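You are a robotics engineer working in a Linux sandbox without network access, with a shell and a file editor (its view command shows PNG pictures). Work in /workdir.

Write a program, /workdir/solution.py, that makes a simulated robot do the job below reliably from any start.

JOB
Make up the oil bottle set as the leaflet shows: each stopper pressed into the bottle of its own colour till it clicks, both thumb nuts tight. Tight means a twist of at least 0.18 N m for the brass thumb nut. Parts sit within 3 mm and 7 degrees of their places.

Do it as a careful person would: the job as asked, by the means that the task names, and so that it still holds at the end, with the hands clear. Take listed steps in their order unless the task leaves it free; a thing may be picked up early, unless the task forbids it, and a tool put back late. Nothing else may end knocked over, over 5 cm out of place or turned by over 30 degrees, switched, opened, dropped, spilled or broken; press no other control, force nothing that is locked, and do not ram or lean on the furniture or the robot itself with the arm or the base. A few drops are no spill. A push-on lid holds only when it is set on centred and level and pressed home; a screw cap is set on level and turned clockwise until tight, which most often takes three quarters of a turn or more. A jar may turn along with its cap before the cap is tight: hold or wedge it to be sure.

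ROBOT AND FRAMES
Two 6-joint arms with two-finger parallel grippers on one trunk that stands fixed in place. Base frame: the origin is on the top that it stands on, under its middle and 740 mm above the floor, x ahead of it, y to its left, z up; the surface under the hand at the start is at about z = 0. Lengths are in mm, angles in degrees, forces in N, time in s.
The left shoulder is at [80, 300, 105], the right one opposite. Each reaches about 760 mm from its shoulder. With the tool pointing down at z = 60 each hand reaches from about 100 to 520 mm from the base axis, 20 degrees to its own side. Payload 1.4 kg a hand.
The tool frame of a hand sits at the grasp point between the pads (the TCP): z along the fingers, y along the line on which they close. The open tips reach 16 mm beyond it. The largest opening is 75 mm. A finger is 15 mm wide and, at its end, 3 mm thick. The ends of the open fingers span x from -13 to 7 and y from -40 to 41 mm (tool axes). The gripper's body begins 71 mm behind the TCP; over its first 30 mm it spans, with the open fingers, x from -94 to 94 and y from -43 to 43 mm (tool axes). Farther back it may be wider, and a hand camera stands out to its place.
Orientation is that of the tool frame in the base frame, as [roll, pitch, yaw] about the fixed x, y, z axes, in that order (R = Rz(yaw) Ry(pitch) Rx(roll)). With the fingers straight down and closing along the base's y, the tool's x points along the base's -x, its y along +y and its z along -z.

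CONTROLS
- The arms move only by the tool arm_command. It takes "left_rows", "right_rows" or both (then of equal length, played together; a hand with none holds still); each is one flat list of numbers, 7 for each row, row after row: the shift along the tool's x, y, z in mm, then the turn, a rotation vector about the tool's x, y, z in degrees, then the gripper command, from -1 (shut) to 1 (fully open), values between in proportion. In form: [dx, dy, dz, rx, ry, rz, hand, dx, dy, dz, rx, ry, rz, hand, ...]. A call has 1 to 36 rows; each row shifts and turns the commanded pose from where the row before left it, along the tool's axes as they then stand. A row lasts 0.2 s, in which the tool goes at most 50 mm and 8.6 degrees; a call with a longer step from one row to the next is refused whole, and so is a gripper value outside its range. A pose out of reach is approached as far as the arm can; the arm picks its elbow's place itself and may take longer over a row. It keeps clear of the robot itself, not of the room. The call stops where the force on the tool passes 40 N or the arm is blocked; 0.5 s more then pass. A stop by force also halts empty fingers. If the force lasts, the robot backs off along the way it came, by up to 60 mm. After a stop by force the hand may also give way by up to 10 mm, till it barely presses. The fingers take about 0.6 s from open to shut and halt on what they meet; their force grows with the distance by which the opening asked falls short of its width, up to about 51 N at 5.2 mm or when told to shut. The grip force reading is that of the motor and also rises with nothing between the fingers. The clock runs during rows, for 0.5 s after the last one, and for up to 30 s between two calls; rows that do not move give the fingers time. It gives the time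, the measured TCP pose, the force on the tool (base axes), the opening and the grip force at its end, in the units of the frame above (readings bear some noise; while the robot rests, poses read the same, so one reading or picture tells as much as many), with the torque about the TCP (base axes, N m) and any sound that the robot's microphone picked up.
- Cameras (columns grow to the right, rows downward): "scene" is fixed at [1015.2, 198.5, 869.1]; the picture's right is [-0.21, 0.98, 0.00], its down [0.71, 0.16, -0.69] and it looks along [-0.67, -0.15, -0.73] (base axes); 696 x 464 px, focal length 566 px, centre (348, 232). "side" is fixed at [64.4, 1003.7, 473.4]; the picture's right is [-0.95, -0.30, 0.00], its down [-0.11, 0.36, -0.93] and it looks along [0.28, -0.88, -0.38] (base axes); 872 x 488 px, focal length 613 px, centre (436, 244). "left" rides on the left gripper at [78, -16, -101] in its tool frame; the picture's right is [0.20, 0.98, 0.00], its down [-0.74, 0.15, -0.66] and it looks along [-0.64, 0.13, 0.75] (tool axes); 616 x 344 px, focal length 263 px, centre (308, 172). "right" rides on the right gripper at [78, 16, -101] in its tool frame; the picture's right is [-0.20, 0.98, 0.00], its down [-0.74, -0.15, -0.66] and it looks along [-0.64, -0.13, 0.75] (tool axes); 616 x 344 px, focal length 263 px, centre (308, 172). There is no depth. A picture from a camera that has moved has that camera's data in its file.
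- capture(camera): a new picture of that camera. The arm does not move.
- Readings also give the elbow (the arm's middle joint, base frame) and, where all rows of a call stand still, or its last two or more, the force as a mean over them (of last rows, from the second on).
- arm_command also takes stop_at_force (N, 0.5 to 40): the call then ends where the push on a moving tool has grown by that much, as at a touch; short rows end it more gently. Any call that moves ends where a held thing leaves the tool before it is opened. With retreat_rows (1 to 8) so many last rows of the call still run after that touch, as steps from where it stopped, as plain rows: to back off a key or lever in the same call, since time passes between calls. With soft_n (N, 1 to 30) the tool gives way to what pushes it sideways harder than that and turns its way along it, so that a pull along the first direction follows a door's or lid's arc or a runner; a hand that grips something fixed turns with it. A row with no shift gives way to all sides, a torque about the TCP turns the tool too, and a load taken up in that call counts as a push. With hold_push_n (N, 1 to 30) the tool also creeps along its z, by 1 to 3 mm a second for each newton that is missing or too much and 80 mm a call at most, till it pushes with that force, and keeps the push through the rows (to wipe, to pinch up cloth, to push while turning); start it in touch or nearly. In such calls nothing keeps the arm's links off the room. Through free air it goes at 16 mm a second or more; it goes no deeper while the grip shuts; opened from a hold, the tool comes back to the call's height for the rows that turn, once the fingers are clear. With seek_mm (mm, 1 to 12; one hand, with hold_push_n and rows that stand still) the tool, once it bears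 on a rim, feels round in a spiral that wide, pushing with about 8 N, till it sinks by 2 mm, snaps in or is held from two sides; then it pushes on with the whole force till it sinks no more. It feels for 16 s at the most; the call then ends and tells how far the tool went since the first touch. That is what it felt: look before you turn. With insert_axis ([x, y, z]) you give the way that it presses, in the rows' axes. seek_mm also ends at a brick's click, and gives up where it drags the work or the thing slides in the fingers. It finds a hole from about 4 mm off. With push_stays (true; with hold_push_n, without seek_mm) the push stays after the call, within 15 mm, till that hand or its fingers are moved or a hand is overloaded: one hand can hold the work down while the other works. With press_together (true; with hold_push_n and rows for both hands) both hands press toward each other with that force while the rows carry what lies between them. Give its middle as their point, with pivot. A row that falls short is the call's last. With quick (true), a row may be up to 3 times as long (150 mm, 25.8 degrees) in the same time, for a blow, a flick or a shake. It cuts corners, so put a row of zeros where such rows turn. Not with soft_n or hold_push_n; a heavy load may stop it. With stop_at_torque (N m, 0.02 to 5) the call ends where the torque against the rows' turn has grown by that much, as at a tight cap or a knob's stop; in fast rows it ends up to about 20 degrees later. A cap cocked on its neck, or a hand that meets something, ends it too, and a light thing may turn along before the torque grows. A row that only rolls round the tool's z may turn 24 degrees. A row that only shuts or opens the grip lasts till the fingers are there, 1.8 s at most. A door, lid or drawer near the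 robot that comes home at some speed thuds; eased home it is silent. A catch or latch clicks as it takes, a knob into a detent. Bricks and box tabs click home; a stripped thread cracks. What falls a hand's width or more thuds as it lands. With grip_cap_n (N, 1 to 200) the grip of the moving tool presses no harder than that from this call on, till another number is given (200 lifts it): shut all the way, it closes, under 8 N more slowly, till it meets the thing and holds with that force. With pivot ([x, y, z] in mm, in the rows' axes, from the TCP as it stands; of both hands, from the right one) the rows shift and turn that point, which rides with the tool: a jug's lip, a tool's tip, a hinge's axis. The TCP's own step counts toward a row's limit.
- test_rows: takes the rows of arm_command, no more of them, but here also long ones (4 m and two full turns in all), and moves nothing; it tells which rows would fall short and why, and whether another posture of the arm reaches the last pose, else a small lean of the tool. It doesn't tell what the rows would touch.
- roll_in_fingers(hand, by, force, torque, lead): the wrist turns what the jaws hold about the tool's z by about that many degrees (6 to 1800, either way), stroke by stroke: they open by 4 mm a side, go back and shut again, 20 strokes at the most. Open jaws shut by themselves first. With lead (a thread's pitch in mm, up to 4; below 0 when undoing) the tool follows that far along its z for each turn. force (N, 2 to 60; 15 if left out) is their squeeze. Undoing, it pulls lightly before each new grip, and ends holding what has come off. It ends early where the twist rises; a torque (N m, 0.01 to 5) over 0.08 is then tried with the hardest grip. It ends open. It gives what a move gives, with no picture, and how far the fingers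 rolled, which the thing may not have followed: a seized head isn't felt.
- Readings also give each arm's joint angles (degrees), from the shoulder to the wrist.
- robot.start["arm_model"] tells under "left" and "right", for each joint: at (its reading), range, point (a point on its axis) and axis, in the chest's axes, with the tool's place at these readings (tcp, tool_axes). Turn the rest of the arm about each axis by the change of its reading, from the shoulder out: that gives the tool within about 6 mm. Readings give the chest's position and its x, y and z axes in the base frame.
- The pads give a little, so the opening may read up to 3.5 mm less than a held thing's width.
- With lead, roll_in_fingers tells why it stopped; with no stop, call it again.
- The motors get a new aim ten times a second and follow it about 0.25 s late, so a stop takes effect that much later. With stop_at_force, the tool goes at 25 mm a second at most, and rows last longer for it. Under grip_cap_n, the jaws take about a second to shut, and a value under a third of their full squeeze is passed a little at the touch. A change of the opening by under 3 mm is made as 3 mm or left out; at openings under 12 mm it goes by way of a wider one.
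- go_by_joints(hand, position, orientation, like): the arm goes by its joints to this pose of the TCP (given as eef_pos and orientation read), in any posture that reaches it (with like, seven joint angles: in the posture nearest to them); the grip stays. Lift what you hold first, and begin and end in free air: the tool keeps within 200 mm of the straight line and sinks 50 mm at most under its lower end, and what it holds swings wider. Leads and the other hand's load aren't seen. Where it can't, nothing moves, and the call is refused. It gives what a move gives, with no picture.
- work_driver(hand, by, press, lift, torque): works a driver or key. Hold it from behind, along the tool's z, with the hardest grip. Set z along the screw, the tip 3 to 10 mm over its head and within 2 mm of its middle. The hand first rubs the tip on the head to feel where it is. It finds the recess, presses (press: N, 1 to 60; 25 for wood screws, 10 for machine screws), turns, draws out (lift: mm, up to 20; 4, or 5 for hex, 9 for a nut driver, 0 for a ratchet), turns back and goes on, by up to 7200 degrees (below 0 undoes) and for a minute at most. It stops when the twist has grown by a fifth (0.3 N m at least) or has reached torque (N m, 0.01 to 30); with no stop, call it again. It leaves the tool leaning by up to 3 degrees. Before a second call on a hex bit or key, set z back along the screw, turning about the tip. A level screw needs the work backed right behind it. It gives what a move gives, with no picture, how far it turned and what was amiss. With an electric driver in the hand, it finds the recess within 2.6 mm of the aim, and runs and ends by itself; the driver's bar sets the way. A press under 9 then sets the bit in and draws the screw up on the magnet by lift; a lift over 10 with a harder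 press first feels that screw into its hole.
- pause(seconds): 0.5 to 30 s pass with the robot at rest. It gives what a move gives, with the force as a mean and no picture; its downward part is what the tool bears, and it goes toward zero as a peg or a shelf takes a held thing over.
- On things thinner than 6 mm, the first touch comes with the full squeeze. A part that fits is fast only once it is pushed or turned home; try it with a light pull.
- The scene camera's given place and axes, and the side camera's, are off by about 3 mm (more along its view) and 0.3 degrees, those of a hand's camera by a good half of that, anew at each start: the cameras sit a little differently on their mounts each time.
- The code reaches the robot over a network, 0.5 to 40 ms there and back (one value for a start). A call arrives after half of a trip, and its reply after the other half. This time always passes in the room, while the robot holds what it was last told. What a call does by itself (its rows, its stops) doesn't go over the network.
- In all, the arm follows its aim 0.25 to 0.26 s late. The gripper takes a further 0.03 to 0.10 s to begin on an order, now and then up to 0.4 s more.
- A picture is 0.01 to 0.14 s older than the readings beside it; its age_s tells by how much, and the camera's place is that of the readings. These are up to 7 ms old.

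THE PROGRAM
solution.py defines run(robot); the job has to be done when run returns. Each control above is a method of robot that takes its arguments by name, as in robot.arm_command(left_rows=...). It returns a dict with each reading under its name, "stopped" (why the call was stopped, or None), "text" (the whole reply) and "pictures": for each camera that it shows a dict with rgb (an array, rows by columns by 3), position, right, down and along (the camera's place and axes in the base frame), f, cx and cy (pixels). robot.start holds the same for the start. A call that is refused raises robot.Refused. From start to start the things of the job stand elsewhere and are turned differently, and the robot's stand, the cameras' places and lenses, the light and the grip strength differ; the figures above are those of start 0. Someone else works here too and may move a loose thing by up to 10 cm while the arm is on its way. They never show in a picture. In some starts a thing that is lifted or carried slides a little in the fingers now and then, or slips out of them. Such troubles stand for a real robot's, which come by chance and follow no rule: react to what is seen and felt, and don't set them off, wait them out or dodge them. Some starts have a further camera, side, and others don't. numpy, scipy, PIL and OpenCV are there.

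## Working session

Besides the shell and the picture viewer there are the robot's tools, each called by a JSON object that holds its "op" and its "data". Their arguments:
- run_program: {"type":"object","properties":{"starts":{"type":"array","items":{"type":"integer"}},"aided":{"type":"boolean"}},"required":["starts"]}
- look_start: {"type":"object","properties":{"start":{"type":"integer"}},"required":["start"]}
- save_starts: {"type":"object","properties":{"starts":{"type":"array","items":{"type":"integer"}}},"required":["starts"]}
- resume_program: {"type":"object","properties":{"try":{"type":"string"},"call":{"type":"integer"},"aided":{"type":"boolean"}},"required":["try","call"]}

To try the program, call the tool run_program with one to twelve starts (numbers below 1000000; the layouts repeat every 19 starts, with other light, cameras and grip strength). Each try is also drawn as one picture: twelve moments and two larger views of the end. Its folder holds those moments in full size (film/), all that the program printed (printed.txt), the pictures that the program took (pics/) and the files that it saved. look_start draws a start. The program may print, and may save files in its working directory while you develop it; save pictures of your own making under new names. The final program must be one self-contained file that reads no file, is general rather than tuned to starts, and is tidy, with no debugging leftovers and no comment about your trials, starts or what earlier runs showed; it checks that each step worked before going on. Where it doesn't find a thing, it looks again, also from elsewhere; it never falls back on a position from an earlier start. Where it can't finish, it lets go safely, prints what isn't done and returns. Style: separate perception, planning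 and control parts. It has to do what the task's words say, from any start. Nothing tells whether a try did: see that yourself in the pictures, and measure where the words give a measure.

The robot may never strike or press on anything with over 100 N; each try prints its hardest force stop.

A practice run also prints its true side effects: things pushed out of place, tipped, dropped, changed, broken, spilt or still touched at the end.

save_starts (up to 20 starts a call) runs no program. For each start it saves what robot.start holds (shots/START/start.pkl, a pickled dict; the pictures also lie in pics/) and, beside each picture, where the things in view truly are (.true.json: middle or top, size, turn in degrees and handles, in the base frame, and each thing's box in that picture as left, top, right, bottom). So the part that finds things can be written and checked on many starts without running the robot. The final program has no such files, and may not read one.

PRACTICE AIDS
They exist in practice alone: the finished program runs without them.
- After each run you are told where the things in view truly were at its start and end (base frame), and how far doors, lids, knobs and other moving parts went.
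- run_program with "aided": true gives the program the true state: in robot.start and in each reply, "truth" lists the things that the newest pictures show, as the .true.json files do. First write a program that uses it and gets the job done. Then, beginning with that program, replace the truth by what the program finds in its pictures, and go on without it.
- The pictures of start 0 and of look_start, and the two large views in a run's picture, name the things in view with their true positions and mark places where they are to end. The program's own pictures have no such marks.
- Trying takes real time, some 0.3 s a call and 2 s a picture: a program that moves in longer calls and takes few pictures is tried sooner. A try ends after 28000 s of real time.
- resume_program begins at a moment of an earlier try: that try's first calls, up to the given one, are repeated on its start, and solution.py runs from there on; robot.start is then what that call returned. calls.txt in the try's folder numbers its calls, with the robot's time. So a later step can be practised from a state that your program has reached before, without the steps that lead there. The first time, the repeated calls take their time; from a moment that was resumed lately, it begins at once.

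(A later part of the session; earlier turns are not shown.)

```bash
cd /workdir; cat src/f_world.py src/g_plan.py
```

```text
# ======================================================================
# Perception: finding and following the things
# ======================================================================
TABLE_LOW, TABLE_HIGH = np.array([-80, -760]), np.array([680, 760])
GROUND = np.mgrid[-60:681:20, -680:681:20, 8:9].reshape(3, -1).T
MAST = chain_of_balls((0, 0, 20), (0, 0, 700), 22, 32) + np.outer(np.arange(22) < 3, (0, 0, 0, 24))


class Thing(Node):
    """A thing on the table.  Its freedom is the covariance of the way that it can be nudged."""

    def __init__(self, belief, name):
        super().__init__(belief, None, np.eye(4), np.zeros((6, 6)))
        self.name, self.kind = name, KINDS[name]
        self.found, self.met, self.credit = False, False, 0.0
        self.freedom, self.fumbles = np.zeros((6, 6)), collections.Counter()

    def middle(self):
        return carry(self.where(), self.kind.middle)

    def carriers(self):
        """The things that it rests on or in, from the lowest up."""
        return self.parent.carriers() + [self.parent] if isinstance(self.parent, Thing) else []

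    def points(self):
        """Some points all over it, in the room."""
        return carry(self.where(), (3 * self.kind.bounds + self.kind.middle) / 4)

    def telling(self, covariance):
        """A covariance without the spin that doesn't show on a round thing."""
        shows = np.array([1, 1, self.kind.turns < 24, 1, 1, 1])
        return covariance * np.outer(shows, shows)

    def put(self, parent, pose, covariance, freedom):
        self.belief.reset(self, parent, pose, self.telling(covariance))
        self.found = self.met = True
        self.credit, self.freedom = 1.0, self.telling(freedom)


def level_spread(pose, degrees, millimetres):
    """A covariance in a pose's axes, from standard deviations along those of the room."""
    back = adjoint(frame(pose[:3, :3].T))
    return back @ spread(np.array(degrees), np.array(millimetres)) @ back.T


def sliding(pose, degrees=1.0, millimetres=1.0):
    return level_spread(pose, (0, 0, degrees), (millimetres, millimetres, 0))


class World:
    """The robot's picture of its table."""

    def __init__(self, robot):
        self.robot, self.belief = robot, Belief()
        self.arms = {name: Arm(self.belief, name, robot.start) for name in SIDES}
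        self.cameras = {name: Camera(self.belief, data, self.arms.get(name))
                        for name, data in robot.start["pictures"].items()}
        names = ["caddy", "rack", "rest", "block", "leaflet", "pale divider", "dark divider", "handle",
                 *[colour + " bottle" for colour in COLOURS], *["collar"] * 4, *["nut"] * 2,
                 *[colour + " stopper" for colour in COLOURS]]
        self.things = [Thing(self.belief, name) for name in names]
        self.pictures_taken, self.picture, self.blanks = 0, None, []
        self.coverage = np.zeros(len(GROUND))

    def __getitem__(self, name):
        return self.named(name)[0]

    def named(self, name):
        return [thing for thing in self.things if thing.name == name]

    def known(self):
        return [thing for thing in self.things
                if thing.found and all(carrier.found for carrier in thing.carriers())]

    def riders(self, thing):
        return [other for other in self.things if other.found and thing in other.carriers()]

    def read(self, readings):
        for arm in self.arms.values():
            arm.read(readings)

    def fence(self):
        """The corners of the ground that the arms stay over."""
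        places = np.array([(580, -400), (0, 600)] + [thing.middle()[:2] for thing in self.known()
                                                     if thing.name != "leaflet"])
        return (-220, places[:, 1].min() - 130), places.max(0) + (70, 150)

    def robot_balls(self, arm, joints=None):
        middles, radii = arm_balls(arm.side, arm.bent(arm.joints if joints is None else joints),
                                   hand_balls(arm.side, round(arm.opening)))
        return np.c_[middles, radii]

    def photograph(self, name):
        camera = self.cameras[name]
        picture = camera.develop(self.robot.capture(camera=name)["pictures"][name])
        balls = np.vstack([MAST] + [self.robot_balls(arm)[:LINK_COUNT - 4 if arm is camera.parent else None]
                                    for arm in self.arms.values()])
        picture.balls = np.c_[carry(inverse(camera.where()), balls[:, :3]), 0.85 * balls[:, 3]]
        self.pictures_taken += 1
        return picture

    def faces(self, name, thing):
        """Whether a thing lies within a camera's picture."""
        camera = self.cameras[name]
        return Lens(camera.data, []).shows(carry(inverse(camera.where()), thing.points())).any()

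    def scenery(self, picture, but=()):
        """The kinds of the known things and their poses in a picture's axes."""
        back = inverse(picture.camera.where())
        return [(thing.kind, back @ thing.where()) for thing in self.known() if thing not in but]

    def register(self, picture):
        """Brings a poorly known camera pose near the truth by all known things at once."""
        pose, covariance = self.belief.expect(None, picture.camera)
        if np.trace(covariance[:3, :3]) < (0.9 * RAD) ** 2:
            return
        seen = self.scenery(picture)
        whole = Contour(picture, KINDS["nut"].shape, shift(z=-100))
        for thing, (kind, place) in zip(self.known(), seen):
            others = [other for other in seen if other[1] is not place]
            whole.absorb(Contour(picture, kind.shape, place, others, int(kind.size / 2)), place)
        if len(whole) > 80:
            found, score = search(whole, np.eye(4), covariance, 3000)
            fit = Fit(whole, found, np.eye(4), covariance, (5, 4, 3))
            if score > 0.35:
                step = step_between(fit.pose, np.eye(4))
                rough = fit.information / 30
                self.belief.observe(None, picture.camera, nudged(pose, step), rough)

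    def follow(self, picture, thing, nudges=(0, 3)):
        """Fits a known thing to a picture, if need be allowing that it was nudged by some mm.
        Gives the fit where it is seen, False where it is missing, None without a good view."""
        pose, covariance = self.belief.expect(picture.camera, thing)
        riders = self.riders(thing)
        still = self.scenery(picture, [thing, *riders])

        def contour_at(place):
            change = place @ inverse(thing.where())
            others = still + [(rider.kind, change @ rider.where()) for rider in riders]
            return Contour(picture, thing.kind.shape, place, others)

        contour = contour_at(pose)
        if len(contour) < 20 or contour.share < 0.12:
            return None
        theories = [(0, nudge) for nudge in nudges]
        if thing.kind.turns == 4 and not thing.carriers():
            theories += [(spin, nudges[-1] / 2) for spin in (15, -15, 30, -30, 45)]
        best, merit = None, 0.5
        for spin, nudge in theories:
            prior = pose @ turn(2, spin * RAD)
            extra = thing.freedom * nudge ** 2 + spread((0, 0, 7 if spin else 0), 0)
            drawn = contour_at(prior) if spin else contour
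            if len(drawn) < 20:
                continue
            start = search(drawn, prior, covariance + extra, 1200 + int(60 * nudge))[0]
            if np.abs(drawn.drawn(start)[0] - drawn.drawn(prior)[0]).max() > 4:
                drawn = contour_at(start)
            if len(drawn) < 20:
                continue
            fit = Fit(drawn, start, prior, covariance + extra)
            worth = fit.matched - 0.006 * fit.surprise - 0.06 * np.log1p(nudge) - 0.07 * bool(spin)
            if worth > merit and fit.length > 8 + nudge and fit.painted() > 0.15:
                best, merit = (fit, spin, extra), worth
            if merit > 0.78:
                break
        if best is None:
            return False if contour.share > 0.45 else None
        fit, spin, extra = best
        if spin:
            self.belief.recast(thing, turn(2, spin * RAD))
        self.belief.loosen(thing, extra + thing.freedom * 0.003)
        self.belief.observe(picture.camera, thing, *fit.measurement())
        return fit

    def look(self, name, *focus, extras=2, nudges=(0, 3)):
        """Takes a picture and follows these things in it, after some large ones that steady
        the camera's pose.  Gives what `follow` says of each."""
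        picture = self.photograph(name)
        self.register(picture)
        back, sizes = inverse(picture.camera.where()), {}
        for thing in self.known():
            points = carry(back @ thing.where(), (thing.kind.bounds + thing.kind.middle) / 2)
            if thing not in focus and thing.parent is None and thing.name != "leaflet":
                sizes[thing] = picture.shows(points).mean() * thing.kind.size / np.linalg.norm(points[0])
        for thing in sorted(sizes, key=sizes.get, reverse=True)[:extras]:
            if sizes[thing] > 0.1:
                self.follow(picture, thing, (0,))
        self.picture = picture
        return [self.follow(picture, thing, nudges) for thing in focus]

    def guesses(self, picture, kind, shape, rest, near):
        """Poses, in the room, at which a kind of thing roughly matches a picture; best first."""
        camera, (mark, paint) = picture.camera.where(), kind.mark
        blur = 2 if kind.size < 100 else 4
        pixels = np.argwhere(picture.blurred(paint, blur)[::blur + 1, ::blur + 1].T > 0.2) * (blur + 1)
        rays = picture.rays(pixels) @ camera[:3, :3].T
        mark = carry(rest, mark)
        places = camera[:3, 3] + rays * (mark[2] - camera[2, 3]) / np.minimum(rays[:, 2:], -1e-3)
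        far = TABLE_HIGH + (150 if kind is KINDS["leaflet"] else 0, 0)
        keep = ((places[:, :2] > TABLE_LOW) & (places[:, :2] < far)).all(1)
        if near is not None:
            keep &= np.linalg.norm(places[:, :2] - near[:2], axis=1) < near[2]
        back, others = inverse(camera), self.scenery(picture)
        keep[keep] = picture.shows(carry(back, places[keep]))
        keep[keep] = unhidden(carry(back, places[keep]), others)
        places, tiles = places[keep], pixels[keep] // (24 * blur) @ (1, 100)
        upright = rest[2, 2] > 0.99
        yaws = np.arange(0, 360 / kind.turns if upright else 360, 30 if blur == 2 else 12) * RAD
        if kind is KINDS["leaflet"]:
            yaws = np.arange(-126, -50, 6) * RAD
        found = []
        for tile in np.unique(tiles):
            best = (0.15, None)
            for yaw in yaws:
                poses = moved(turn(2, yaw) @ moved(rest, -mark), places[tiles == tile])
                contour = Contour(picture, shape, back @ poses[len(poses) // 2], most=50)
                if contour.share > 0.3:
                    scores = contour.scores(back @ poses, blur) * contour.share ** 0.3
                    best = max(best, (scores.max(), poses[scores.argmax()]), key=lambda item: item[0])
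            if best[1] is not None:
                found.append(best)
        return [pose for _, pose in sorted(found, key=lambda item: -item[0])]

    def find(self, picture, name, near=None):
        """Looks over a picture, or near a place (x, y, radius), for the missing things of a name."""
        missing, kind = [thing for thing in self.named(name) if not thing.found], KINDS[name]
        if not missing:
            return
        camera, doubt = self.belief.expect(None, picture.camera)
        shape, fits = kind.shape if missing[0].met else kind.loaded, []
        riders = [(rider.kind, inverse(missing[0].where()) @ rider.where())
                  for rider in self.riders(missing[0])]
        for rest in kind.rests:
            for guess in self.guesses(picture, kind, shape, rest, near)[:len(missing) + 3]:
                pose = inverse(camera) @ guess
                back = adjoint(inverse(pose))
                wide = sliding(guess, 10 if kind.size < 100 else 5, 6) + back @ doubt @ back.T
                start = search(Contour(picture, shape, pose), pose, wide)[0]
                others = self.scenery(picture) + [(rider, start @ place) for rider, place in riders]
                contour = Contour(picture, shape, start, others)
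                if len(contour) > 20 and contour.share > (0.2 if riders else 0.35):
                    fit = Fit(contour, start, pose, wide)
                    score = contour.scores(fit.pose[None], 1)[0]
                    if fit.matched > 0.6 and fit.painted() > 0.35 and score > 0.5 and fit.length > 10:
                        fits.append((score * contour.share ** 0.3, guess, fit))
        for _, guess, fit in sorted(fits, key=lambda item: -item[0]):
            place = camera @ fit.pose
            refuted = fit.pose[2, 3] > 400 and any(
                blank == name and np.linalg.norm(place[:2, 3] - at[:2]) < 18 for blank, at in self.blanks)
            if missing and not refuted and self.is_vacant(kind, place):
                missing.sort(key=lambda thing: np.linalg.norm(thing.middle() - place[:3, 3]))
                self.admit(missing.pop(0), guess, picture, fit)

    def is_vacant(self, kind, pose):
        points = carry(pose, np.vstack([kind.middles, (kind.bounds + kind.middle) / 2]))
        return all(thing.kind.distance(carry(inverse(thing.where()), points)).min() > -1
                   for thing in self.known()) and np.hypot(*pose[:2, 3]) > 60

    def admit(self, thing, guess, picture, fit):
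        """Takes a thing that was found, and what it carries, into the filter."""
        lying, before, met = guess[2, 2] < 0.99, thing.where(), thing.met
        doubt = level_spread(guess, 2.0 if lying else 0.05, 0.6 if lying else 0.05)
        thing.put(None, guess, sliding(guess, 30, 50) + doubt, sliding(guess, 50 / thing.kind.size))
        self.belief.observe(picture.camera, thing, *fit.measurement())
        if met and thing.kind.turns == 2 and dot(before[:3, 0], thing.pose[:3, 0]) < 0:
            self.belief.recast(thing, turn(2, np.pi))
        for name, at in () if met else thing.kind.carries:
            self[name].put(thing, shift(*at), spread((1.5, 0.1, 0.4), (0.8, 0.6, 0.2)),
                           spread((1, 0.1, 0.3), (1, 0.5, 0.1)))

    def lose(self, thing):
        """Notes that a thing isn't where it was taken to be; it stays an obstacle there."""
        self.belief.hand_over(thing, None)
        thing.found = False
        self.coverage *= ramp(np.linalg.norm(GROUND - thing.middle(), axis=1), 120, 400)

    def recheck(self, picture, thing, fit):
        """Looks afresh for a thing on the table that a near picture doesn't show as expected."""
        if fit is None or thing.parent is not None or fit and fit.matched > 0.75:
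            return bool(fit)
        thing.found = False
        self.find(picture, thing.name, (*thing.middle()[:2], 25 if fit else 140))
        if not thing.found and not fit:
            self.blanks.append((thing.name, thing.where()[:3, 3]))
            self.lose(thing)
        thing.found |= bool(fit)
        return thing.found

    def inspect(self, name):
        """Takes a picture, checks all known things in it and looks for the missing ones."""
        self.look(name, extras=3)
        picture = self.picture
        for thing in self.known():
            fit = self.follow(picture, thing, (0, 3) if thing.kind.size < 150 else (0, 3, 12, 45))
            if fit:
                thing.credit = min(thing.credit + 1, 3)
            elif fit is False and thing.parent is None:
                thing.credit -= 1.2
                if thing.credit < 0:
                    self.lose(thing)
        for thing in {thing.name: thing for thing in self.things}.values():
            if thing.met or thing.name not in ("pale divider", "dark divider", "handle"):
                self.find(picture, thing.name)
        seen = carry(inverse(picture.camera.where()), GROUND)
        sharpness = np.minimum(picture.focal / np.linalg.norm(seen, axis=1), 1) ** 2
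        self.coverage += sharpness * (picture.shows(seen) & unhidden(seen, self.scenery(picture)))
        return picture

    def unseen_place(self):
        """The middle of the part of the table where missing things most likely lie."""
        likely = np.exp(-((np.abs(GROUND[:, :2] - (340, 0)) / (330, 600)) ** 4).sum(1))
        for thing in self.things:
            if thing.met and not thing.found:
                likely += 8 * np.exp(-(np.linalg.norm((GROUND - thing.middle())[:, :2], axis=1) / 90) ** 2)
        for thing in self.known():
            likely *= thing.kind.distance(carry(inverse(thing.where()), GROUND)) > 4
        likely *= np.exp(-4 * self.coverage) * (np.hypot(GROUND[:, 0], GROUND[:, 1]) > 60)
        nearness = np.exp(-(cdist(GROUND, GROUND) / 90) ** 2)
        weights = likely * nearness[(nearness @ likely).argmax()]
        return GROUND[np.argsort(-weights)[:14]]

    def label_votes(self, picture):
        """Above zero if the picture shows the caddy's label along its -y, below zero if along +y."""
        caddy, votes = self["caddy"], 0.0
        pose = self.belief.between(picture.camera, caddy)[0]
        others = self.scenery(picture, [caddy])
        for side in (-1, 1):
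            redness = []
            for xs in ((-15, -9, -3, 3, 9, 15), (-46, -40, -34, 34, 40, 46)):
                points = carry(pose, [(x, 68.5 * side, z) for x in xs for z in (23, 26, 29)])
                facing = dot(unit(points), pose[:3, 1] * side) < -0.2
                points = points[facing & picture.shows(points) & unhidden(points, others)]
                if len(points) > 5:
                    tones = sample(picture.tones(), picture.project(points)[None])[0]
                    redness.append(np.median(tones[:, 1] + 0.5 * tones[:, 2]))
            if len(redness) == 2:
                votes -= side * np.clip((redness[0] - redness[1] - 0.2) / 0.15, -1, 1)
        return votes
# ======================================================================
# Planning: room to move in, and ways through it
# ======================================================================
FAR = 45.0
JOINT_WEIGHTS = np.array([1.0, 1.0, 0.9, 0.6, 0.5, 0.35])


class Space:
    """The room that an arm has, with its fingers so far open and a load (kind, pose in the tool).

    Obstacles are pairs of kind and pose."""

    def __init__(self, world, arm, obstacles, opening, load=None, company=True):
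        self.arm, self.load = arm, load
        self.most_lean = load[0].most_lean * RAD if load else 0
        self.held = hand_balls(arm.side, round(opening))
        self.tips = LINK_COUNT + np.flatnonzero(self.held[:, 2] > -10)
        if load:
            balls = load[0].balls
            self.held = np.vstack([self.held, np.c_[carry(load[1], balls[:, :3]), balls[:, 3]]])
        self.obstacles = [(kind, inverse(pose), carry(pose, kind.bounds)) for kind, pose in obstacles]
        self.balls = [MAST] + [world.robot_balls(other, None if company else parking(other.side))
                               for other in world.arms.values() if other is not arm]
        self.balls = [part[part[:, 3] > 12] for part in self.balls]
        self.low, self.high = world.fence()

    def clearance(self, joints):
        """How far the arm stays from everything at these readings, up to FAR."""
        shape, joints = joints.shape[:-1], joints.reshape(-1, 6)
        result = np.full(len(joints), -99.0)
        usable = np.flatnonzero(joint_room(joints) > 0)
        for part in np.array_split(usable, len(usable) // 500 + 1) if len(usable) else ():
            result[part] = self._gaps(joints[part]).min(1)
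        return np.minimum(result, FAR).reshape(shape)

    def _gaps(self, joints):
        middles, radii = arm_balls(self.arm.side, self.arm.bent(joints), self.held)
        middles = carry(self.arm.base(), middles)
        gaps = middles[..., 2] - radii
        gaps[:, self.tips] += 10
        walls = np.minimum(middles[..., :2] - self.low, self.high - middles[..., :2]).min(-1)
        gaps = np.minimum(gaps, walls - radii + 15)
        low, high = middles - (radii + FAR)[:, None], middles + (radii + FAR)[:, None]
        lowest, highest = low.min(1), high.max(1)

        def near(points):
            least, most = points.min(0), points.max(0)
            rows = np.flatnonzero(((lowest < most) & (highest > least)).all(1))
            row, ball = np.nonzero(((low[rows] < most) & (high[rows] > least)).all(2))
            return rows[row], ball

        for kind, back, bounds in self.obstacles:
            at = near(bounds)
            gaps[at] = np.minimum(gaps[at], kind.distance(carry(back, middles[at])) - radii[at[1]])
        for balls in self.balls:
            at = near(np.vstack([balls[:, :3] - balls[:, 3:], balls[:, :3] + balls[:, 3:]]))
            apart = (cdist(middles[at], balls[:, :3]) - balls[:, 3]).min(1)
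            gaps[at] = np.minimum(gaps[at], apart - radii[at[1]] - 10)
        foot = np.tile([[(60, 300 * self.arm.side, z) for z in (25, 70, 105)]], (len(joints), 1, 1))
        own = np.concatenate([foot, middles[:, :5]], 1)
        bulk = LINK_COUNT + np.flatnonzero(self.held[:, 3] > 4)
        apart = np.linalg.norm(middles[:, bulk, None] - own[:, None], axis=-1).min(-1)
        gaps[:, bulk] = np.minimum(gaps[:, bulk], apart - radii[bulk] - 36)
        return gaps

    def lean(self, joints):
        """By how much the load leans from upright."""
        return np.arccos(np.clip(self.arm.tool_at(joints)[..., 2, :3] @ self.load[1][:3, 2], -1, 1))


def joint_distance(first, second):
    return np.linalg.norm((first - second) * JOINT_WEIGHTS, axis=-1)


LIFTS = np.array([(0, -1, 0, 0, 0, 0), (0, 0, -1, 0, 0, 0), (0, -1, 0.7, 0, 0, 0),
                  (0, -0.4, -0.8, 1.2, 0, 0)])


def within_range(joints, room=0.1 * RAD):
    return np.clip(joints, JOINT_LOW + room, JOINT_HIGH - room)


def stations(start, goal, count, width):
    """Joint angles that a way might pass: some lifted off its ends, and some at random."""
    random = np.random.default_rng(count)
    lifts = np.vstack([LIFTS * size * RAD for size in (5, 11, 19, 30)])
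    part = np.clip(random.uniform(-0.3, 1.3, (count, 1)), 0, 1)
    scatter = random.normal(size=(count, 6)) * random.uniform(0, width * RAD, (count, 1))
    scatter += LIFTS[random.integers(0, 4, count)] * random.uniform(0, 2 * width * RAD, (count, 1))
    return within_range(np.vstack([start + lifts, goal + lifts,
                                   start + (goal - start) * part + scatter]), 1.5 * RAD)


def find_way(space, start, goal):
    """Waypoints in joint space that lead to the goal with room to spare; None if none is found."""
    ends = np.array([start, goal])
    at_ends = space.clearance(within_range(ends))
    at_ends = np.minimum(at_ends - 1, at_ends * 0.8)

    def want(joints, margin):
        """How much room is lacking at each of these joint angles."""
        away = joint_distance(joints[:, None], ends) / RAD
        lack = np.minimum(margin, (at_ends + 0.6 * away).min(1)) - space.clearance(within_range(joints))
        return np.maximum(lack, (space.lean(joints) - space.most_lean) / RAD) if space.most_lean else lack

    for margin, count, width in ((22, 0, 0), (22, 200, 14), (15, 600, 25), (9, 900, 30), (4, 999, 15)):
        nodes = stations(start, goal, count, width)
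        nodes = np.vstack([ends, nodes[want(nodes, margin + 4) < 0][:160]])
        lengths = joint_distance(nodes[:, None], nodes)
        costs, checked = lengths + 0.08, set()
        for _ in range(100):
            total, before = dijkstra(costs, indices=0, return_predecessors=True)
            if not np.isfinite(total[1]):
                break
            route = [1]
            while route[0] != 0:
                route.insert(0, before[route[0]])
            for edge in sorted(set(zip(route[:-1], route[1:])) - checked):
                joints = np.linspace(*nodes[list(edge)], int(lengths[edge] / (1.5 * RAD)) + 3)
                lack = want(joints, margin)
                if lack.max() > 0:
                    away = joint_distance(nodes, joints[lack.argmax()])
                    costs += 0.15 * (away[:, None] + away < 1.02 * lengths)
                    costs[edge] = costs[edge[::-1]] = np.inf
                    break
                checked.add(edge)
            else:
                return nodes[route[1:]]
    return None


def parking(side):
    """High joint angles from which the hand's camera overlooks its side of the table."""
    return np.array([10 * side, -48, 16, -4, -30 * side, 90 * side]) * RAD
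```

```bash
cd /workdir; cat src/g_quest.py src/h_control.py
```

```text
# ======================================================================
# Planning: grasps and seats
# ======================================================================
POINTING_DOWN = frame(np.diag([-1.0, 1.0, -1.0]))


class Grasps:
    """The ways to hold a kind of thing.

    Each is a point of the thing that lies so deep between the pads, a spin about its z, and a
    tilt about the line on which the fingers close (above zero lifts the camera's side)."""

    def __init__(self, kind, width, spare, lift, depth, points, spins, tilts, cost):
        self.kind, self.spare, self.lift = kind, spare, lift
        self.turns = turn(2, np.arange(kind.turns) * 2 * np.pi / kind.turns)
        self.tools, self.costs, self.widths = np.zeros((0, 4, 4)), np.zeros(0), np.zeros(0)
        body = hand_balls(1, width + 2 * spare)
        for point, spin, tilt in itertools.product(points, spins, tilts):
            tool = (shift(*point) @ turn(2, spin * RAD) @ POINTING_DOWN @ turn(1, tilt * RAD)
                    @ shift(1, 0, -depth))
            if (kind.distance(carry(tool, body[:, :3])) - body[:, 3]).min() > min(spare - 1, 4):
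                self.add(tool, cost(point, tilt), width)

    def add(self, tool, cost, width):
        self.tools = np.concatenate([self.tools, tool[None]])
        self.costs, self.widths = np.r_[self.costs, cost], np.r_[self.widths, width]


@functools.cache
def grasps_of(name):
    kind, sort = KINDS[name], name.split()[-1]
    tilts = range(-50, 31, 5)

    def upright(point, tilt):
        return (tilt / 35) ** 2 + (min(tilt + 15, 0) / 16) ** 2

    if sort == "divider":
        points = [(x, 0, 50) for x in (-48, -44, -40, -36, -20, 20, 36, 40, 44, 48)]
        return Grasps(kind, 2 * kind.halves[0, 1], 8, 26, 6, points, [0], tilts[2:],
                      lambda point, tilt: (tilt / 30) ** 2 + (point[0] / 35) ** 2)
    if sort == "bottle":
        return Grasps(kind, 23.6, 8, 34, 2, [(0, 0, 114)], range(0, 90, 15), tilts[::2], upright)
    if sort == "collar":
        return Grasps(kind, 39.8, 6, 24, 8, [(0, 0, 7.5)], [0], tilts, upright)
    if sort == "nut":
        return Grasps(kind, 25, 7, 24, 7, [(0, 0, 10.5)], [0], tilts,
                      lambda point, tilt: (tilt / 50) ** 2)
    if sort == "handle":
        points = [(x, 0, 7) for x in (-30, 0, 30)]
        return Grasps(kind, 22, 7, 24, 7, points, [0], range(-50, 41, 5),
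                      lambda point, tilt: (tilt / 50) ** 2 + (point[0] / 40) ** 2)
    if sort == "stopper":
        grasps = Grasps(kind, 26.2, 7, 30, 6, [(0, 0, 8)], [0], range(-150, 151, 6),
                        lambda point, tilt: min(((tilt + 20) / 50) ** 2, 3))
        for end in (-1, 1):
            grasps.add(shift(z=1) @ turn(0, end * np.pi / 2) @ shift(1, 0, -7), 5, 34)
        return grasps
    points = [(x, y, 34) for x in (-45, -24, 24, 45) for y in (-62.5, 62.5)]
    return Grasps(kind, 11, 8, 34, 2, points, [0], tilts,
                  lambda point, tilt: (tilt / 40) ** 2 + (point[0] / 30) ** 2)


def stand_costs(space, tools, lift, least=1):
    """How awkward it is to bring the tool straight down to these poses from so high above."""
    costs = np.full(tools.shape[:-2], np.inf)
    open_to = (tools[..., 2, 2] < -0.15) & (np.abs(tools[..., 2, 1]) < 0.6)
    tools, heights = tools[open_to], np.linspace(0, lift, int(lift / 25) + 2)
    joints = space.arm.joints_to(moved(tools, heights[:, None, None] * UP))
    room = joint_room(joints).min(0)
    clearance = np.where(room > (0.9 + 0.3 * least) * RAD, FAR, -99.0)
    for level in joints:
        left = clearance > least
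        clearance[left] = np.minimum(clearance[left], space.clearance(level[left]))
    costs[open_to] = np.where(clearance > least, 12 * np.exp(-clearance.clip(-9) / 5)
                              + 12 * np.exp(-room.clip(0) / (2.5 * RAD)) + 14 * tools[:, 2, 1] ** 2, np.inf)
    return costs


class Seat:
    """Where a thing of some name belongs: a pose in its support's axes, or on the table.

    gates: the heights over that pose at which it has to find its way into something.
    play: how far it may be off sideways there.
    early: how far above that pose the fingers have to let it go."""

    def __init__(self, name, support, pose, gates=(), play=3.0, early=0):
        self.name, self.support, self.pose = name, support, pose
        self.gates, self.play, self.early = gates, play, early
        self.lift = max(gates, default=20) + 5
        self.holder, self.fast = None, False

    def place(self, layout=None):
        """The seated thing's pose in the room."""
        if self.support is None:
            return self.pose
        return (layout[self.support] if layout else self.support.where()) @ self.pose

    def lowest(self, layout=None):
        return moved(self.place(layout), self.early * UP)


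CELLS = {"black": (29.5, 30), "green": (-29.5, 30), "blue": (29.5, -30), "white": (-29.5, -30)}


def seats_of(world):
    """The seats in the order of the leaflet; the caddy's label faces along its -y."""
    caddy, bottles = world["caddy"], [world[colour + " bottle"] for colour in COLOURS]
    return [Seat("pale divider", caddy, shift(z=9), [36], 0.4, 14),
            Seat("dark divider", caddy, shift(z=9) @ turn(2, np.pi / 2), [56, 36, 28], 0.6),
            *[Seat(colour + " bottle", caddy, shift(*CELLS[colour], 9), [56, 36], 1.5)
              for colour in COLOURS],
            *[Seat("collar", bottle, shift(z=94.5), [33.5], 1.2, 4) for bottle in bottles],
            *[Seat(colour + " stopper", bottle, shift(z=128), [16], 1.2)
              for colour, bottle in zip(COLOURS, bottles)],
            Seat("handle", caddy, shift(z=184.2), [25], 0.8),
            *[Seat("nut", caddy, shift(x, 0, 196.2), [13], 0.4) for x in STUDS]]


# ======================================================================
# Planning: which arm takes what where
# ======================================================================
Move = collections.namedtuple("Move", "cost arm thing hold width spare seat")
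NO_MOVE = Move(np.inf, *[None] * 6)
NARROW = 3.5
DETOUR = 9.0


def cheapest(moves):
    return min(moves, key=lambda move: move.cost, default=NO_MOVE)


def is_loose(thing):
    """Whether a thing is one of the parts that may stand anywhere on the table."""
    return thing.name.split()[-1] in ("bottle", "collar", "nut", "stopper")


class Planner:
    """Plans on a layout: the things' poses, as they are or as they might be."""

    def __init__(self, world, layout=None, reserved=()):
        self.world, self.arms, self.reserved = world, list(world.arms.values()), list(reserved)
        self.layout = layout or {thing: thing.where() for thing in world.things if thing.met}

    def after(self, thing, pose):
        return Planner(self.world, {**self.layout, thing: pose}, self.reserved)

    def obstacles(self, but=None):
        return [(thing.kind, pose) for thing, pose in self.layout.items()
                if thing is not but and but not in thing.carriers()]

    def space(self, arm, opening, but=None, company=False):
        """An arm's room among all things but one, the other arm being parked; in company, with
        that thing in the hand and the other arm where it is."""
        load = (but.kind, but.pose) if company and but else None
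        return Space(self.world, arm, self.obstacles(but), opening, load, company)

    def stands(self, arm, thing, pose, lift, spare, usable=True, least=1):
        """For each way to hold a thing at a pose: the least cost, and the tool in its axes."""
        grasps = grasps_of(thing.name)
        holds = grasps.turns[None] @ grasps.tools[:, None]
        costs = np.full(holds.shape[:2], np.inf)
        for width in set(grasps.widths[usable & (grasps.widths > 0)]):
            chosen = usable & (grasps.widths == width)
            costs[chosen] = stand_costs(self.space(arm, width + 2 * spare, thing),
                                        pose @ holds[chosen], lift, least)
        return costs.min(1), holds[np.arange(len(holds)), costs.argmin(1)]

    def picks(self, arm, thing):
        """The costs, holds and spare openings for picking a thing up, narrow in a tight place."""
        grasps, pose = grasps_of(thing.name), self.layout[thing]
        costs, holds = self.stands(arm, thing, pose, grasps.lift, grasps.spare)
        tight, others = self.stands(arm, thing, pose, grasps.lift, NARROW, costs > 8, -1.5)
        narrow = tight + 4 < costs
        return (np.where(narrow, tight + 4, costs) + grasps.costs + 3 * thing.fumbles[arm],
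                np.where(narrow[:, None, None], others, holds),
                np.where(narrow, NARROW, grasps.spare))

    def settings(self, arm, thing, seat, usable=True):
        """The cost of seating a thing, for each way to hold it."""
        return self.stands(arm, thing, seat.lowest(self.layout), seat.lift - seat.early, NARROW,
                           usable)[0]

    def direct(self, thing, seat, picks=None):
        """The best move by which one arm takes a thing to a seat."""
        moves = []
        for arm in self.arms:
            costs, holds, spares = picks[arm] if picks else self.picks(arm, thing)
            costs = costs + self.settings(arm, thing, seat, np.isfinite(costs))
            best = costs.argmin()
            moves.append(Move(costs[best], arm, thing, holds[best],
                              grasps_of(thing.name).widths[best], spares[best], seat))
        return cheapest(moves)

    def spots(self, thing, centre, count):
        """Free seats on the table for a thing, well apart, those near a place first."""
        places = np.mgrid[130:481:20, -440:441:20, 12:13].reshape(3, -1).T
        room = np.min([kind.distance(carry(inverse(pose), places))
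                       for kind, pose in self.obstacles(thing) + self.reserved], 0)
        room -= np.linalg.norm(thing.kind.bounds[:, :2], axis=1).max()
        feet = cdist(places[:, :2], [(60, 300), (60, -300), (-60, 0)]).min(1)
        costs = np.linalg.norm(places[:, :2] - centre, axis=1) / 60 + 14 * np.exp(-room / 22)
        costs[(room < 12) | (feet < 190)] = np.inf
        rests = thing.kind.rests
        yaws = np.arange(0, 360 / (1 if len(rests) > 1 else thing.kind.turns), 30) * RAD
        poses = [turn(2, yaw) @ rest for yaw in yaws for rest in rests]
        seats = []
        while len(seats) < count * len(poses) and np.isfinite(costs.min()):
            place = places[costs.argmin()]
            costs += 4 * ramp(np.linalg.norm(places - place, axis=1), 110, 0) + 9 * (places == place).all(1)
            seats += [Seat(thing.name, None, shift(*place[:2]) @ pose) for pose in poses]
        return seats

    def onward(self, thing, seat):
        """A function that tells the cost of taking a thing from a spot to its seat."""
        grasps = grasps_of(thing.name)
        ends = {arm: self.settings(arm, thing, seat) + grasps.costs for arm in self.arms}

        def cost(spot):
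            return min((end + self.stands(arm, thing, spot.pose, grasps.lift, grasps.spare,
                                          np.isfinite(end))[0]).min() for arm, end in ends.items())
        return cost

    def relay(self, thing, seat, centre=(300, 0)):
        """The best move that sets a thing on the table where it is easier to take to its seat."""
        picks, best = {arm: self.picks(arm, thing) for arm in self.arms}, NO_MOVE
        least = min(costs.min() for costs, _, _ in picks.values())
        if not np.isfinite(least):
            return best
        onward = self.onward(thing, seat) if seat else lambda spot: 0
        spots = self.spots(thing, centre, 10)
        for k, spot in enumerate(spots):
            if k > 0.3 * len(spots) and best.cost < least + DETOUR + 13:
                break
            move = self.direct(thing, spot, picks)
            cost = move.cost + DETOUR + 3 * k / len(spots)
            if cost < best.cost:
                best = cheapest([best, move._replace(cost=cost + onward(spot))])
        return best

    def next_move(self, things, seat):
        best = cheapest([self.direct(thing, seat) for thing in things])
        if best.cost > DETOUR + 5:
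            best = cheapest([best] + [self.relay(thing, seat) for thing in things])
        return best

    def setting(self, arm, thing, seat, least=-3):
        """The cost of seating a thing as it is held, and the best turn about its own z."""
        turns = grasps_of(thing.name).turns
        costs = stand_costs(self.space(arm, arm.opening + 2 * NARROW, thing),
                            seat.lowest() @ turns @ inverse(thing.pose), seat.lift - seat.early, least)
        return costs.min(), turns[costs.argmin()]

    def resting_place(self, arm, thing, seat=None):
        """A spot on the table for a held thing, from where it can go on to its seat; or None."""
        onward = self.onward(thing, seat) if seat else lambda spot: 0
        spots = self.spots(thing, (300, 60 * arm.side), 10)
        costs = np.array([self.setting(arm, thing, spot, 1)[0] for spot in spots])
        costs = [cost + min(onward(spot), 50) if np.isfinite(cost) else cost
                 for cost, spot in zip(costs, spots)]
        return spots[np.argmin(costs)] if np.isfinite(min(costs, default=np.inf)) else None

    def outlook(self, seats, reach, limit=np.inf):
        """How awkward it will be to fill these seats.  reach: each arm's costs of picking
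        up each thing."""
        planner, total, spare = self, 0.0, list(reach)
        for seat in seats:
            things = [thing for thing in spare if thing.name == seat.name]
            if things and total < limit:
                thing, grasps = things[0], grasps_of(seat.name)
                spare.remove(thing)
                relayed = grasps.costs + DETOUR + (0 if is_loose(thing) else np.inf)
                if "stopper" in seat.name:
                    relayed[np.abs(grasps.tools[:, 2, 2]) > np.cos(40 * RAD)] = np.inf
                total += min(60, *[(planner.settings(arm, thing, seat) + np.minimum(costs, relayed)).min()
                                   for arm, costs in reach[thing].items()])
                planner = planner.after(thing, seat.place(planner.layout))
        return total

    def in_the_way(self, pose, margin):
        """The things that would be closer than a margin to the caddy at this pose."""
        ground = carry(pose, np.mgrid[-94:95:23.5, -68:69:17, 6:7].reshape(3, -1).T)
        return [thing for thing, place in self.layout.items() if thing.name != "caddy"
                and thing.kind.distance(carry(inverse(place), ground)).min() < margin]

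    def caddy_stands(self, count):
        """Poses for the caddy that promise to suit both arms, and what has to make way there."""
        x, y, yaw = np.mgrid[210:421:20, -200:181:20, 0:180:10].reshape(3, -1)
        costs = 0
        for arm in self.arms:
            askew = np.abs(wrapped(yaw - np.arctan2(y - 300 * arm.side, x - 60) / RAD, 180))
            far = np.hypot(x - 60, y - 300 * arm.side)
            costs += np.minimum((np.maximum(far - 340, 0) / 35) ** 2 + (np.minimum(far - 270, 0) / 25) ** 2
                                + ((askew - 45) / 14) ** 2, 16)
        backs = inverse(frame(None, np.c_[x, y, 0 * x]) @ turn(2, yaw * RAD))
        for thing, pose in self.layout.items():
            if thing.name not in ("caddy", "leaflet") and not thing.carriers():
                points = carry(backs, carry(pose, thing.kind.balls[:, :3]))[..., :2]
                gap = np.linalg.norm(np.maximum(np.abs(points) - (94, 68), 0), axis=-1)
                gap = (gap - thing.kind.balls[:, 3]).min(1)
                costs += ramp(gap, 45, 15) * 4 if is_loose(thing) else ramp(gap, 60, 15) * 4 + 99 * (gap < 15)
        for _ in range(count):
            best = costs.argmin()
            costs += 5 * ramp(np.hypot(np.hypot(x - x[best], y - y[best]),
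                                       3 * wrapped(yaw - yaw[best], 180)), 90, 0)
            pose = inverse(backs[best])
            yield pose, self.in_the_way(pose, 16)

    def better_stand(self, seats):
        """A seat on the table to which the caddy should be moved first; None if it stands well."""
        caddy = self.world["caddy"]
        parts = [thing for thing in self.layout if thing.name in [seat.name for seat in seats]]
        alone = Planner(self.world, {thing: pose for thing, pose in self.layout.items()
                                     if thing is not caddy})
        reach = {thing: {arm: alone.picks(arm, thing)[0] for arm in self.arms} for thing in parts}
        best, least = None, self.outlook(seats, reach) - DETOUR
        picks = {arm: self.picks(arm, caddy) for arm in self.arms}
        for pose, blockers in self.caddy_stands(14):
            cleared = Planner(self.world, {**self.layout, **{thing: shift(z=-999) for thing in blockers}})
            moves = [cleared.direct(caddy, Seat("caddy", None, pose), picks)]
            total = moves[0].cost + DETOUR * len(blockers)
            if total < least and all(is_loose(thing) for thing in blockers):
                if np.cos(yaw_of(pose) - yaw_of(self.layout[caddy])) < 0:
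                    pose = pose @ turn(2, np.pi)
                total += cleared.after(caddy, pose).outlook(seats, reach, least - total)
                if total < least:
                    best, least = Seat("caddy", None, pose), total
        return best

    def viewpoint(self, arm, points, near, distance, opening=75, held=None, lowest=0):
        """Joint angles not far from `near` at which the hand's camera sees these points well."""
        random = np.random.default_rng(self.world.pictures_taken)
        joints = near + random.normal(size=(6000, 6)) / JOINT_WEIGHTS * random.uniform(0, 0.5, (6000, 1))
        joints = joints[joint_room(joints) > 2 * RAD]
        camera, tools = self.world.cameras[arm.name], arm.tool_at(joints)
        backs = inverse(tools @ camera.pose)
        seen = carry(backs, points.mean(0))
        costs = (2 * joint_distance(joints, near) + 9 * (tools[:, 2, 3] < lowest)
                 + 2 * np.abs(np.log(np.linalg.norm(seen, axis=1) / distance))
                 + 3 * np.linalg.norm((unit(seen) - unit((0, -0.1, 1))) * (0.6, 1, 1), axis=1))
        space = self.space(arm, opening, held)
        if held:
            space = Space(self.world, arm, self.obstacles(held), opening, (held.kind, held.pose), False)
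        if space.most_lean:
            costs += 9 * (space.lean(joints) > space.most_lean - 3 * RAD)
        best = np.argsort(costs)[:250]
        best = best[space.clearance(joints[best]) > 32][:25]
        lens = camera.lens(opening)
        others = [thing for thing, pose in self.layout.items()
                  if np.median(thing.kind.distance(carry(inverse(pose), points))) > 2]
        for k in best:
            shown = carry(backs[k], points)
            things = [(thing.kind, inverse(camera.pose) @ held.pose if thing is held
                       else backs[k] @ self.layout[thing]) for thing in others]
            costs[k] += 6 * (1 - np.mean(lens.shows(shown) & unhidden(shown, things)))
        return joints[best[costs[best].argmin()]] if len(best) else None
# ======================================================================
# Control: driving the arms
# ======================================================================
STICKING = np.array([0.18, 0.3, 0.25, 0.3, 0.25, 0.22]) * RAD
FADING = (2.2, -2.0, 1.7, -1.45, 1.2, -1.0, 0.8, -0.55, 0.3, 0)


class Setback(Exception):
    """A step went wrong in a way that a new attempt may mend."""


class Hand:
    """Drives one arm through joint angles, given as its readings should show them.

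    The joints stick and trail their command, so fine moves shake them a little and lead them
    by the lag that was last seen."""

    def __init__(self, robot, world, arm):
        self.robot, self.world, self.arm = robot, world, arm
        self.aim, self.width, self.lag = arm.reading.copy(), 75.0, np.zeros(6)
        self.weight, self.clicks = 0.0, 0

    def joints(self):
        return joints_for(self.arm.side, self.arm.reading)

    def command(self):
        return joints_for(self.arm.side, self.aim)

    def send(self, joints, width=None, **options):
        """Plays commanded joint angles, one set a row; tells whether all rows were played."""
        self.width = float(np.clip(self.width if width is None else width, 0, 75))
        rows = []
        for aim in tool_pose(self.arm.side, np.array(joints)):
            size = np.linalg.norm(step_between(self.aim, aim).reshape(2, 3), axis=1)
            for left in range(int(max(size / (8.4 * RAD, 49))) + 1, 0, -1):
                step = step_between(self.aim, aim) / left
                angles, way = (step[:3] / RAD).round(2), step[3:].round(1)
                rows.append([*way, *angles, self.width / 37.5 - 1])
                self.aim = nudged(self.aim, np.r_[angles * RAD, way])
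        for first in range(0, len(rows), 36):
            flat = np.ravel(rows[first:first + 36]).tolist()
            reply = self.robot.arm_command(**{self.arm.name + "_rows": flat}, **options)
            self.world.read(reply)
            self.clicks += "click" in reply["text"]
            say(*[line for line in reply["text"].split("\n") if "sound" in line or "stopped" in line])
            if reply["stopped"] or "out of reach" in reply["text"]:
                self.aim = self.arm.reading.copy()
                if reply["stopped"] and not options:
                    raise Setback("the %s arm was %s" % (self.arm.name, reply["stopped"]))
                return False
        return True

    def led(self, joints, push=0.0):
        """The command that holds these angles against the load's weight, or pushes down there."""
        force = np.multiply.outer(push - self.weight, UP)
        return joints + self.lag - giving_way(self.arm.side, joints, force)

    def travel(self, path, width=None, pace=1.0):
        """Goes briskly through waypoints, easing into each."""
        rows, start = [], self.command()
        for end in self.led(np.asarray(path)):
            poses = tool_pose(self.arm.side, np.linspace(start, end, 12))
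            steps = np.linalg.norm(step_between(poses[:-1], poses[1:]).reshape(-1, 2, 3), axis=2)
            count = int(17 / pace * (steps / (8 * RAD, 44)).max()) + 2
            part = np.linspace(0, 1, count + 1)[1:, None]
            rows += list(start + (end - start) * part ** 2 * (3 - 2 * part))
            start = end
        return self.send(rows + rows[-1:], width)

    def settle(self, target, width=None, strength=1.0):
        """Goes the short way to joint angles in free air and shakes the joints into place."""
        goal = self.led(target)
        way = np.where(goal > self.command(), 1, -1)
        count = int(joint_distance(target, self.joints()) / (1.5 * RAD))
        rows = list(np.linspace(self.command(), goal, count + 1)[1:])
        rows += [goal + way * STICKING * size for size in FADING if abs(size) <= 2.2 * strength]
        if self.send(rows, width):
            self.lag += 0.3 * np.clip(target - self.joints(), -0.4 * RAD, 0.4 * RAD)

    def glide(self, targets, width=None, shake=1.3, push=0.0, **options):
        """Goes through joint angles, one set a row, keeping the joints from sticking."""
        signs = (-1) ** (np.arange(len(targets))[:, None] + np.array([0, 0, 1, 0, 0, 1]))
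        goals = self.led(targets, push)
        rows = list(goals + signs * STICKING * shake)
        tail = [goals[-1] + signs[-1] * STICKING * shake * size for size in (-0.7, 0.4, 0)]
        return self.send(rows + (tail if shake else rows[-1:]), width, **options)

    def grip(self, width, **options):
        return self.send([self.command()] * 4, width, **options)
```

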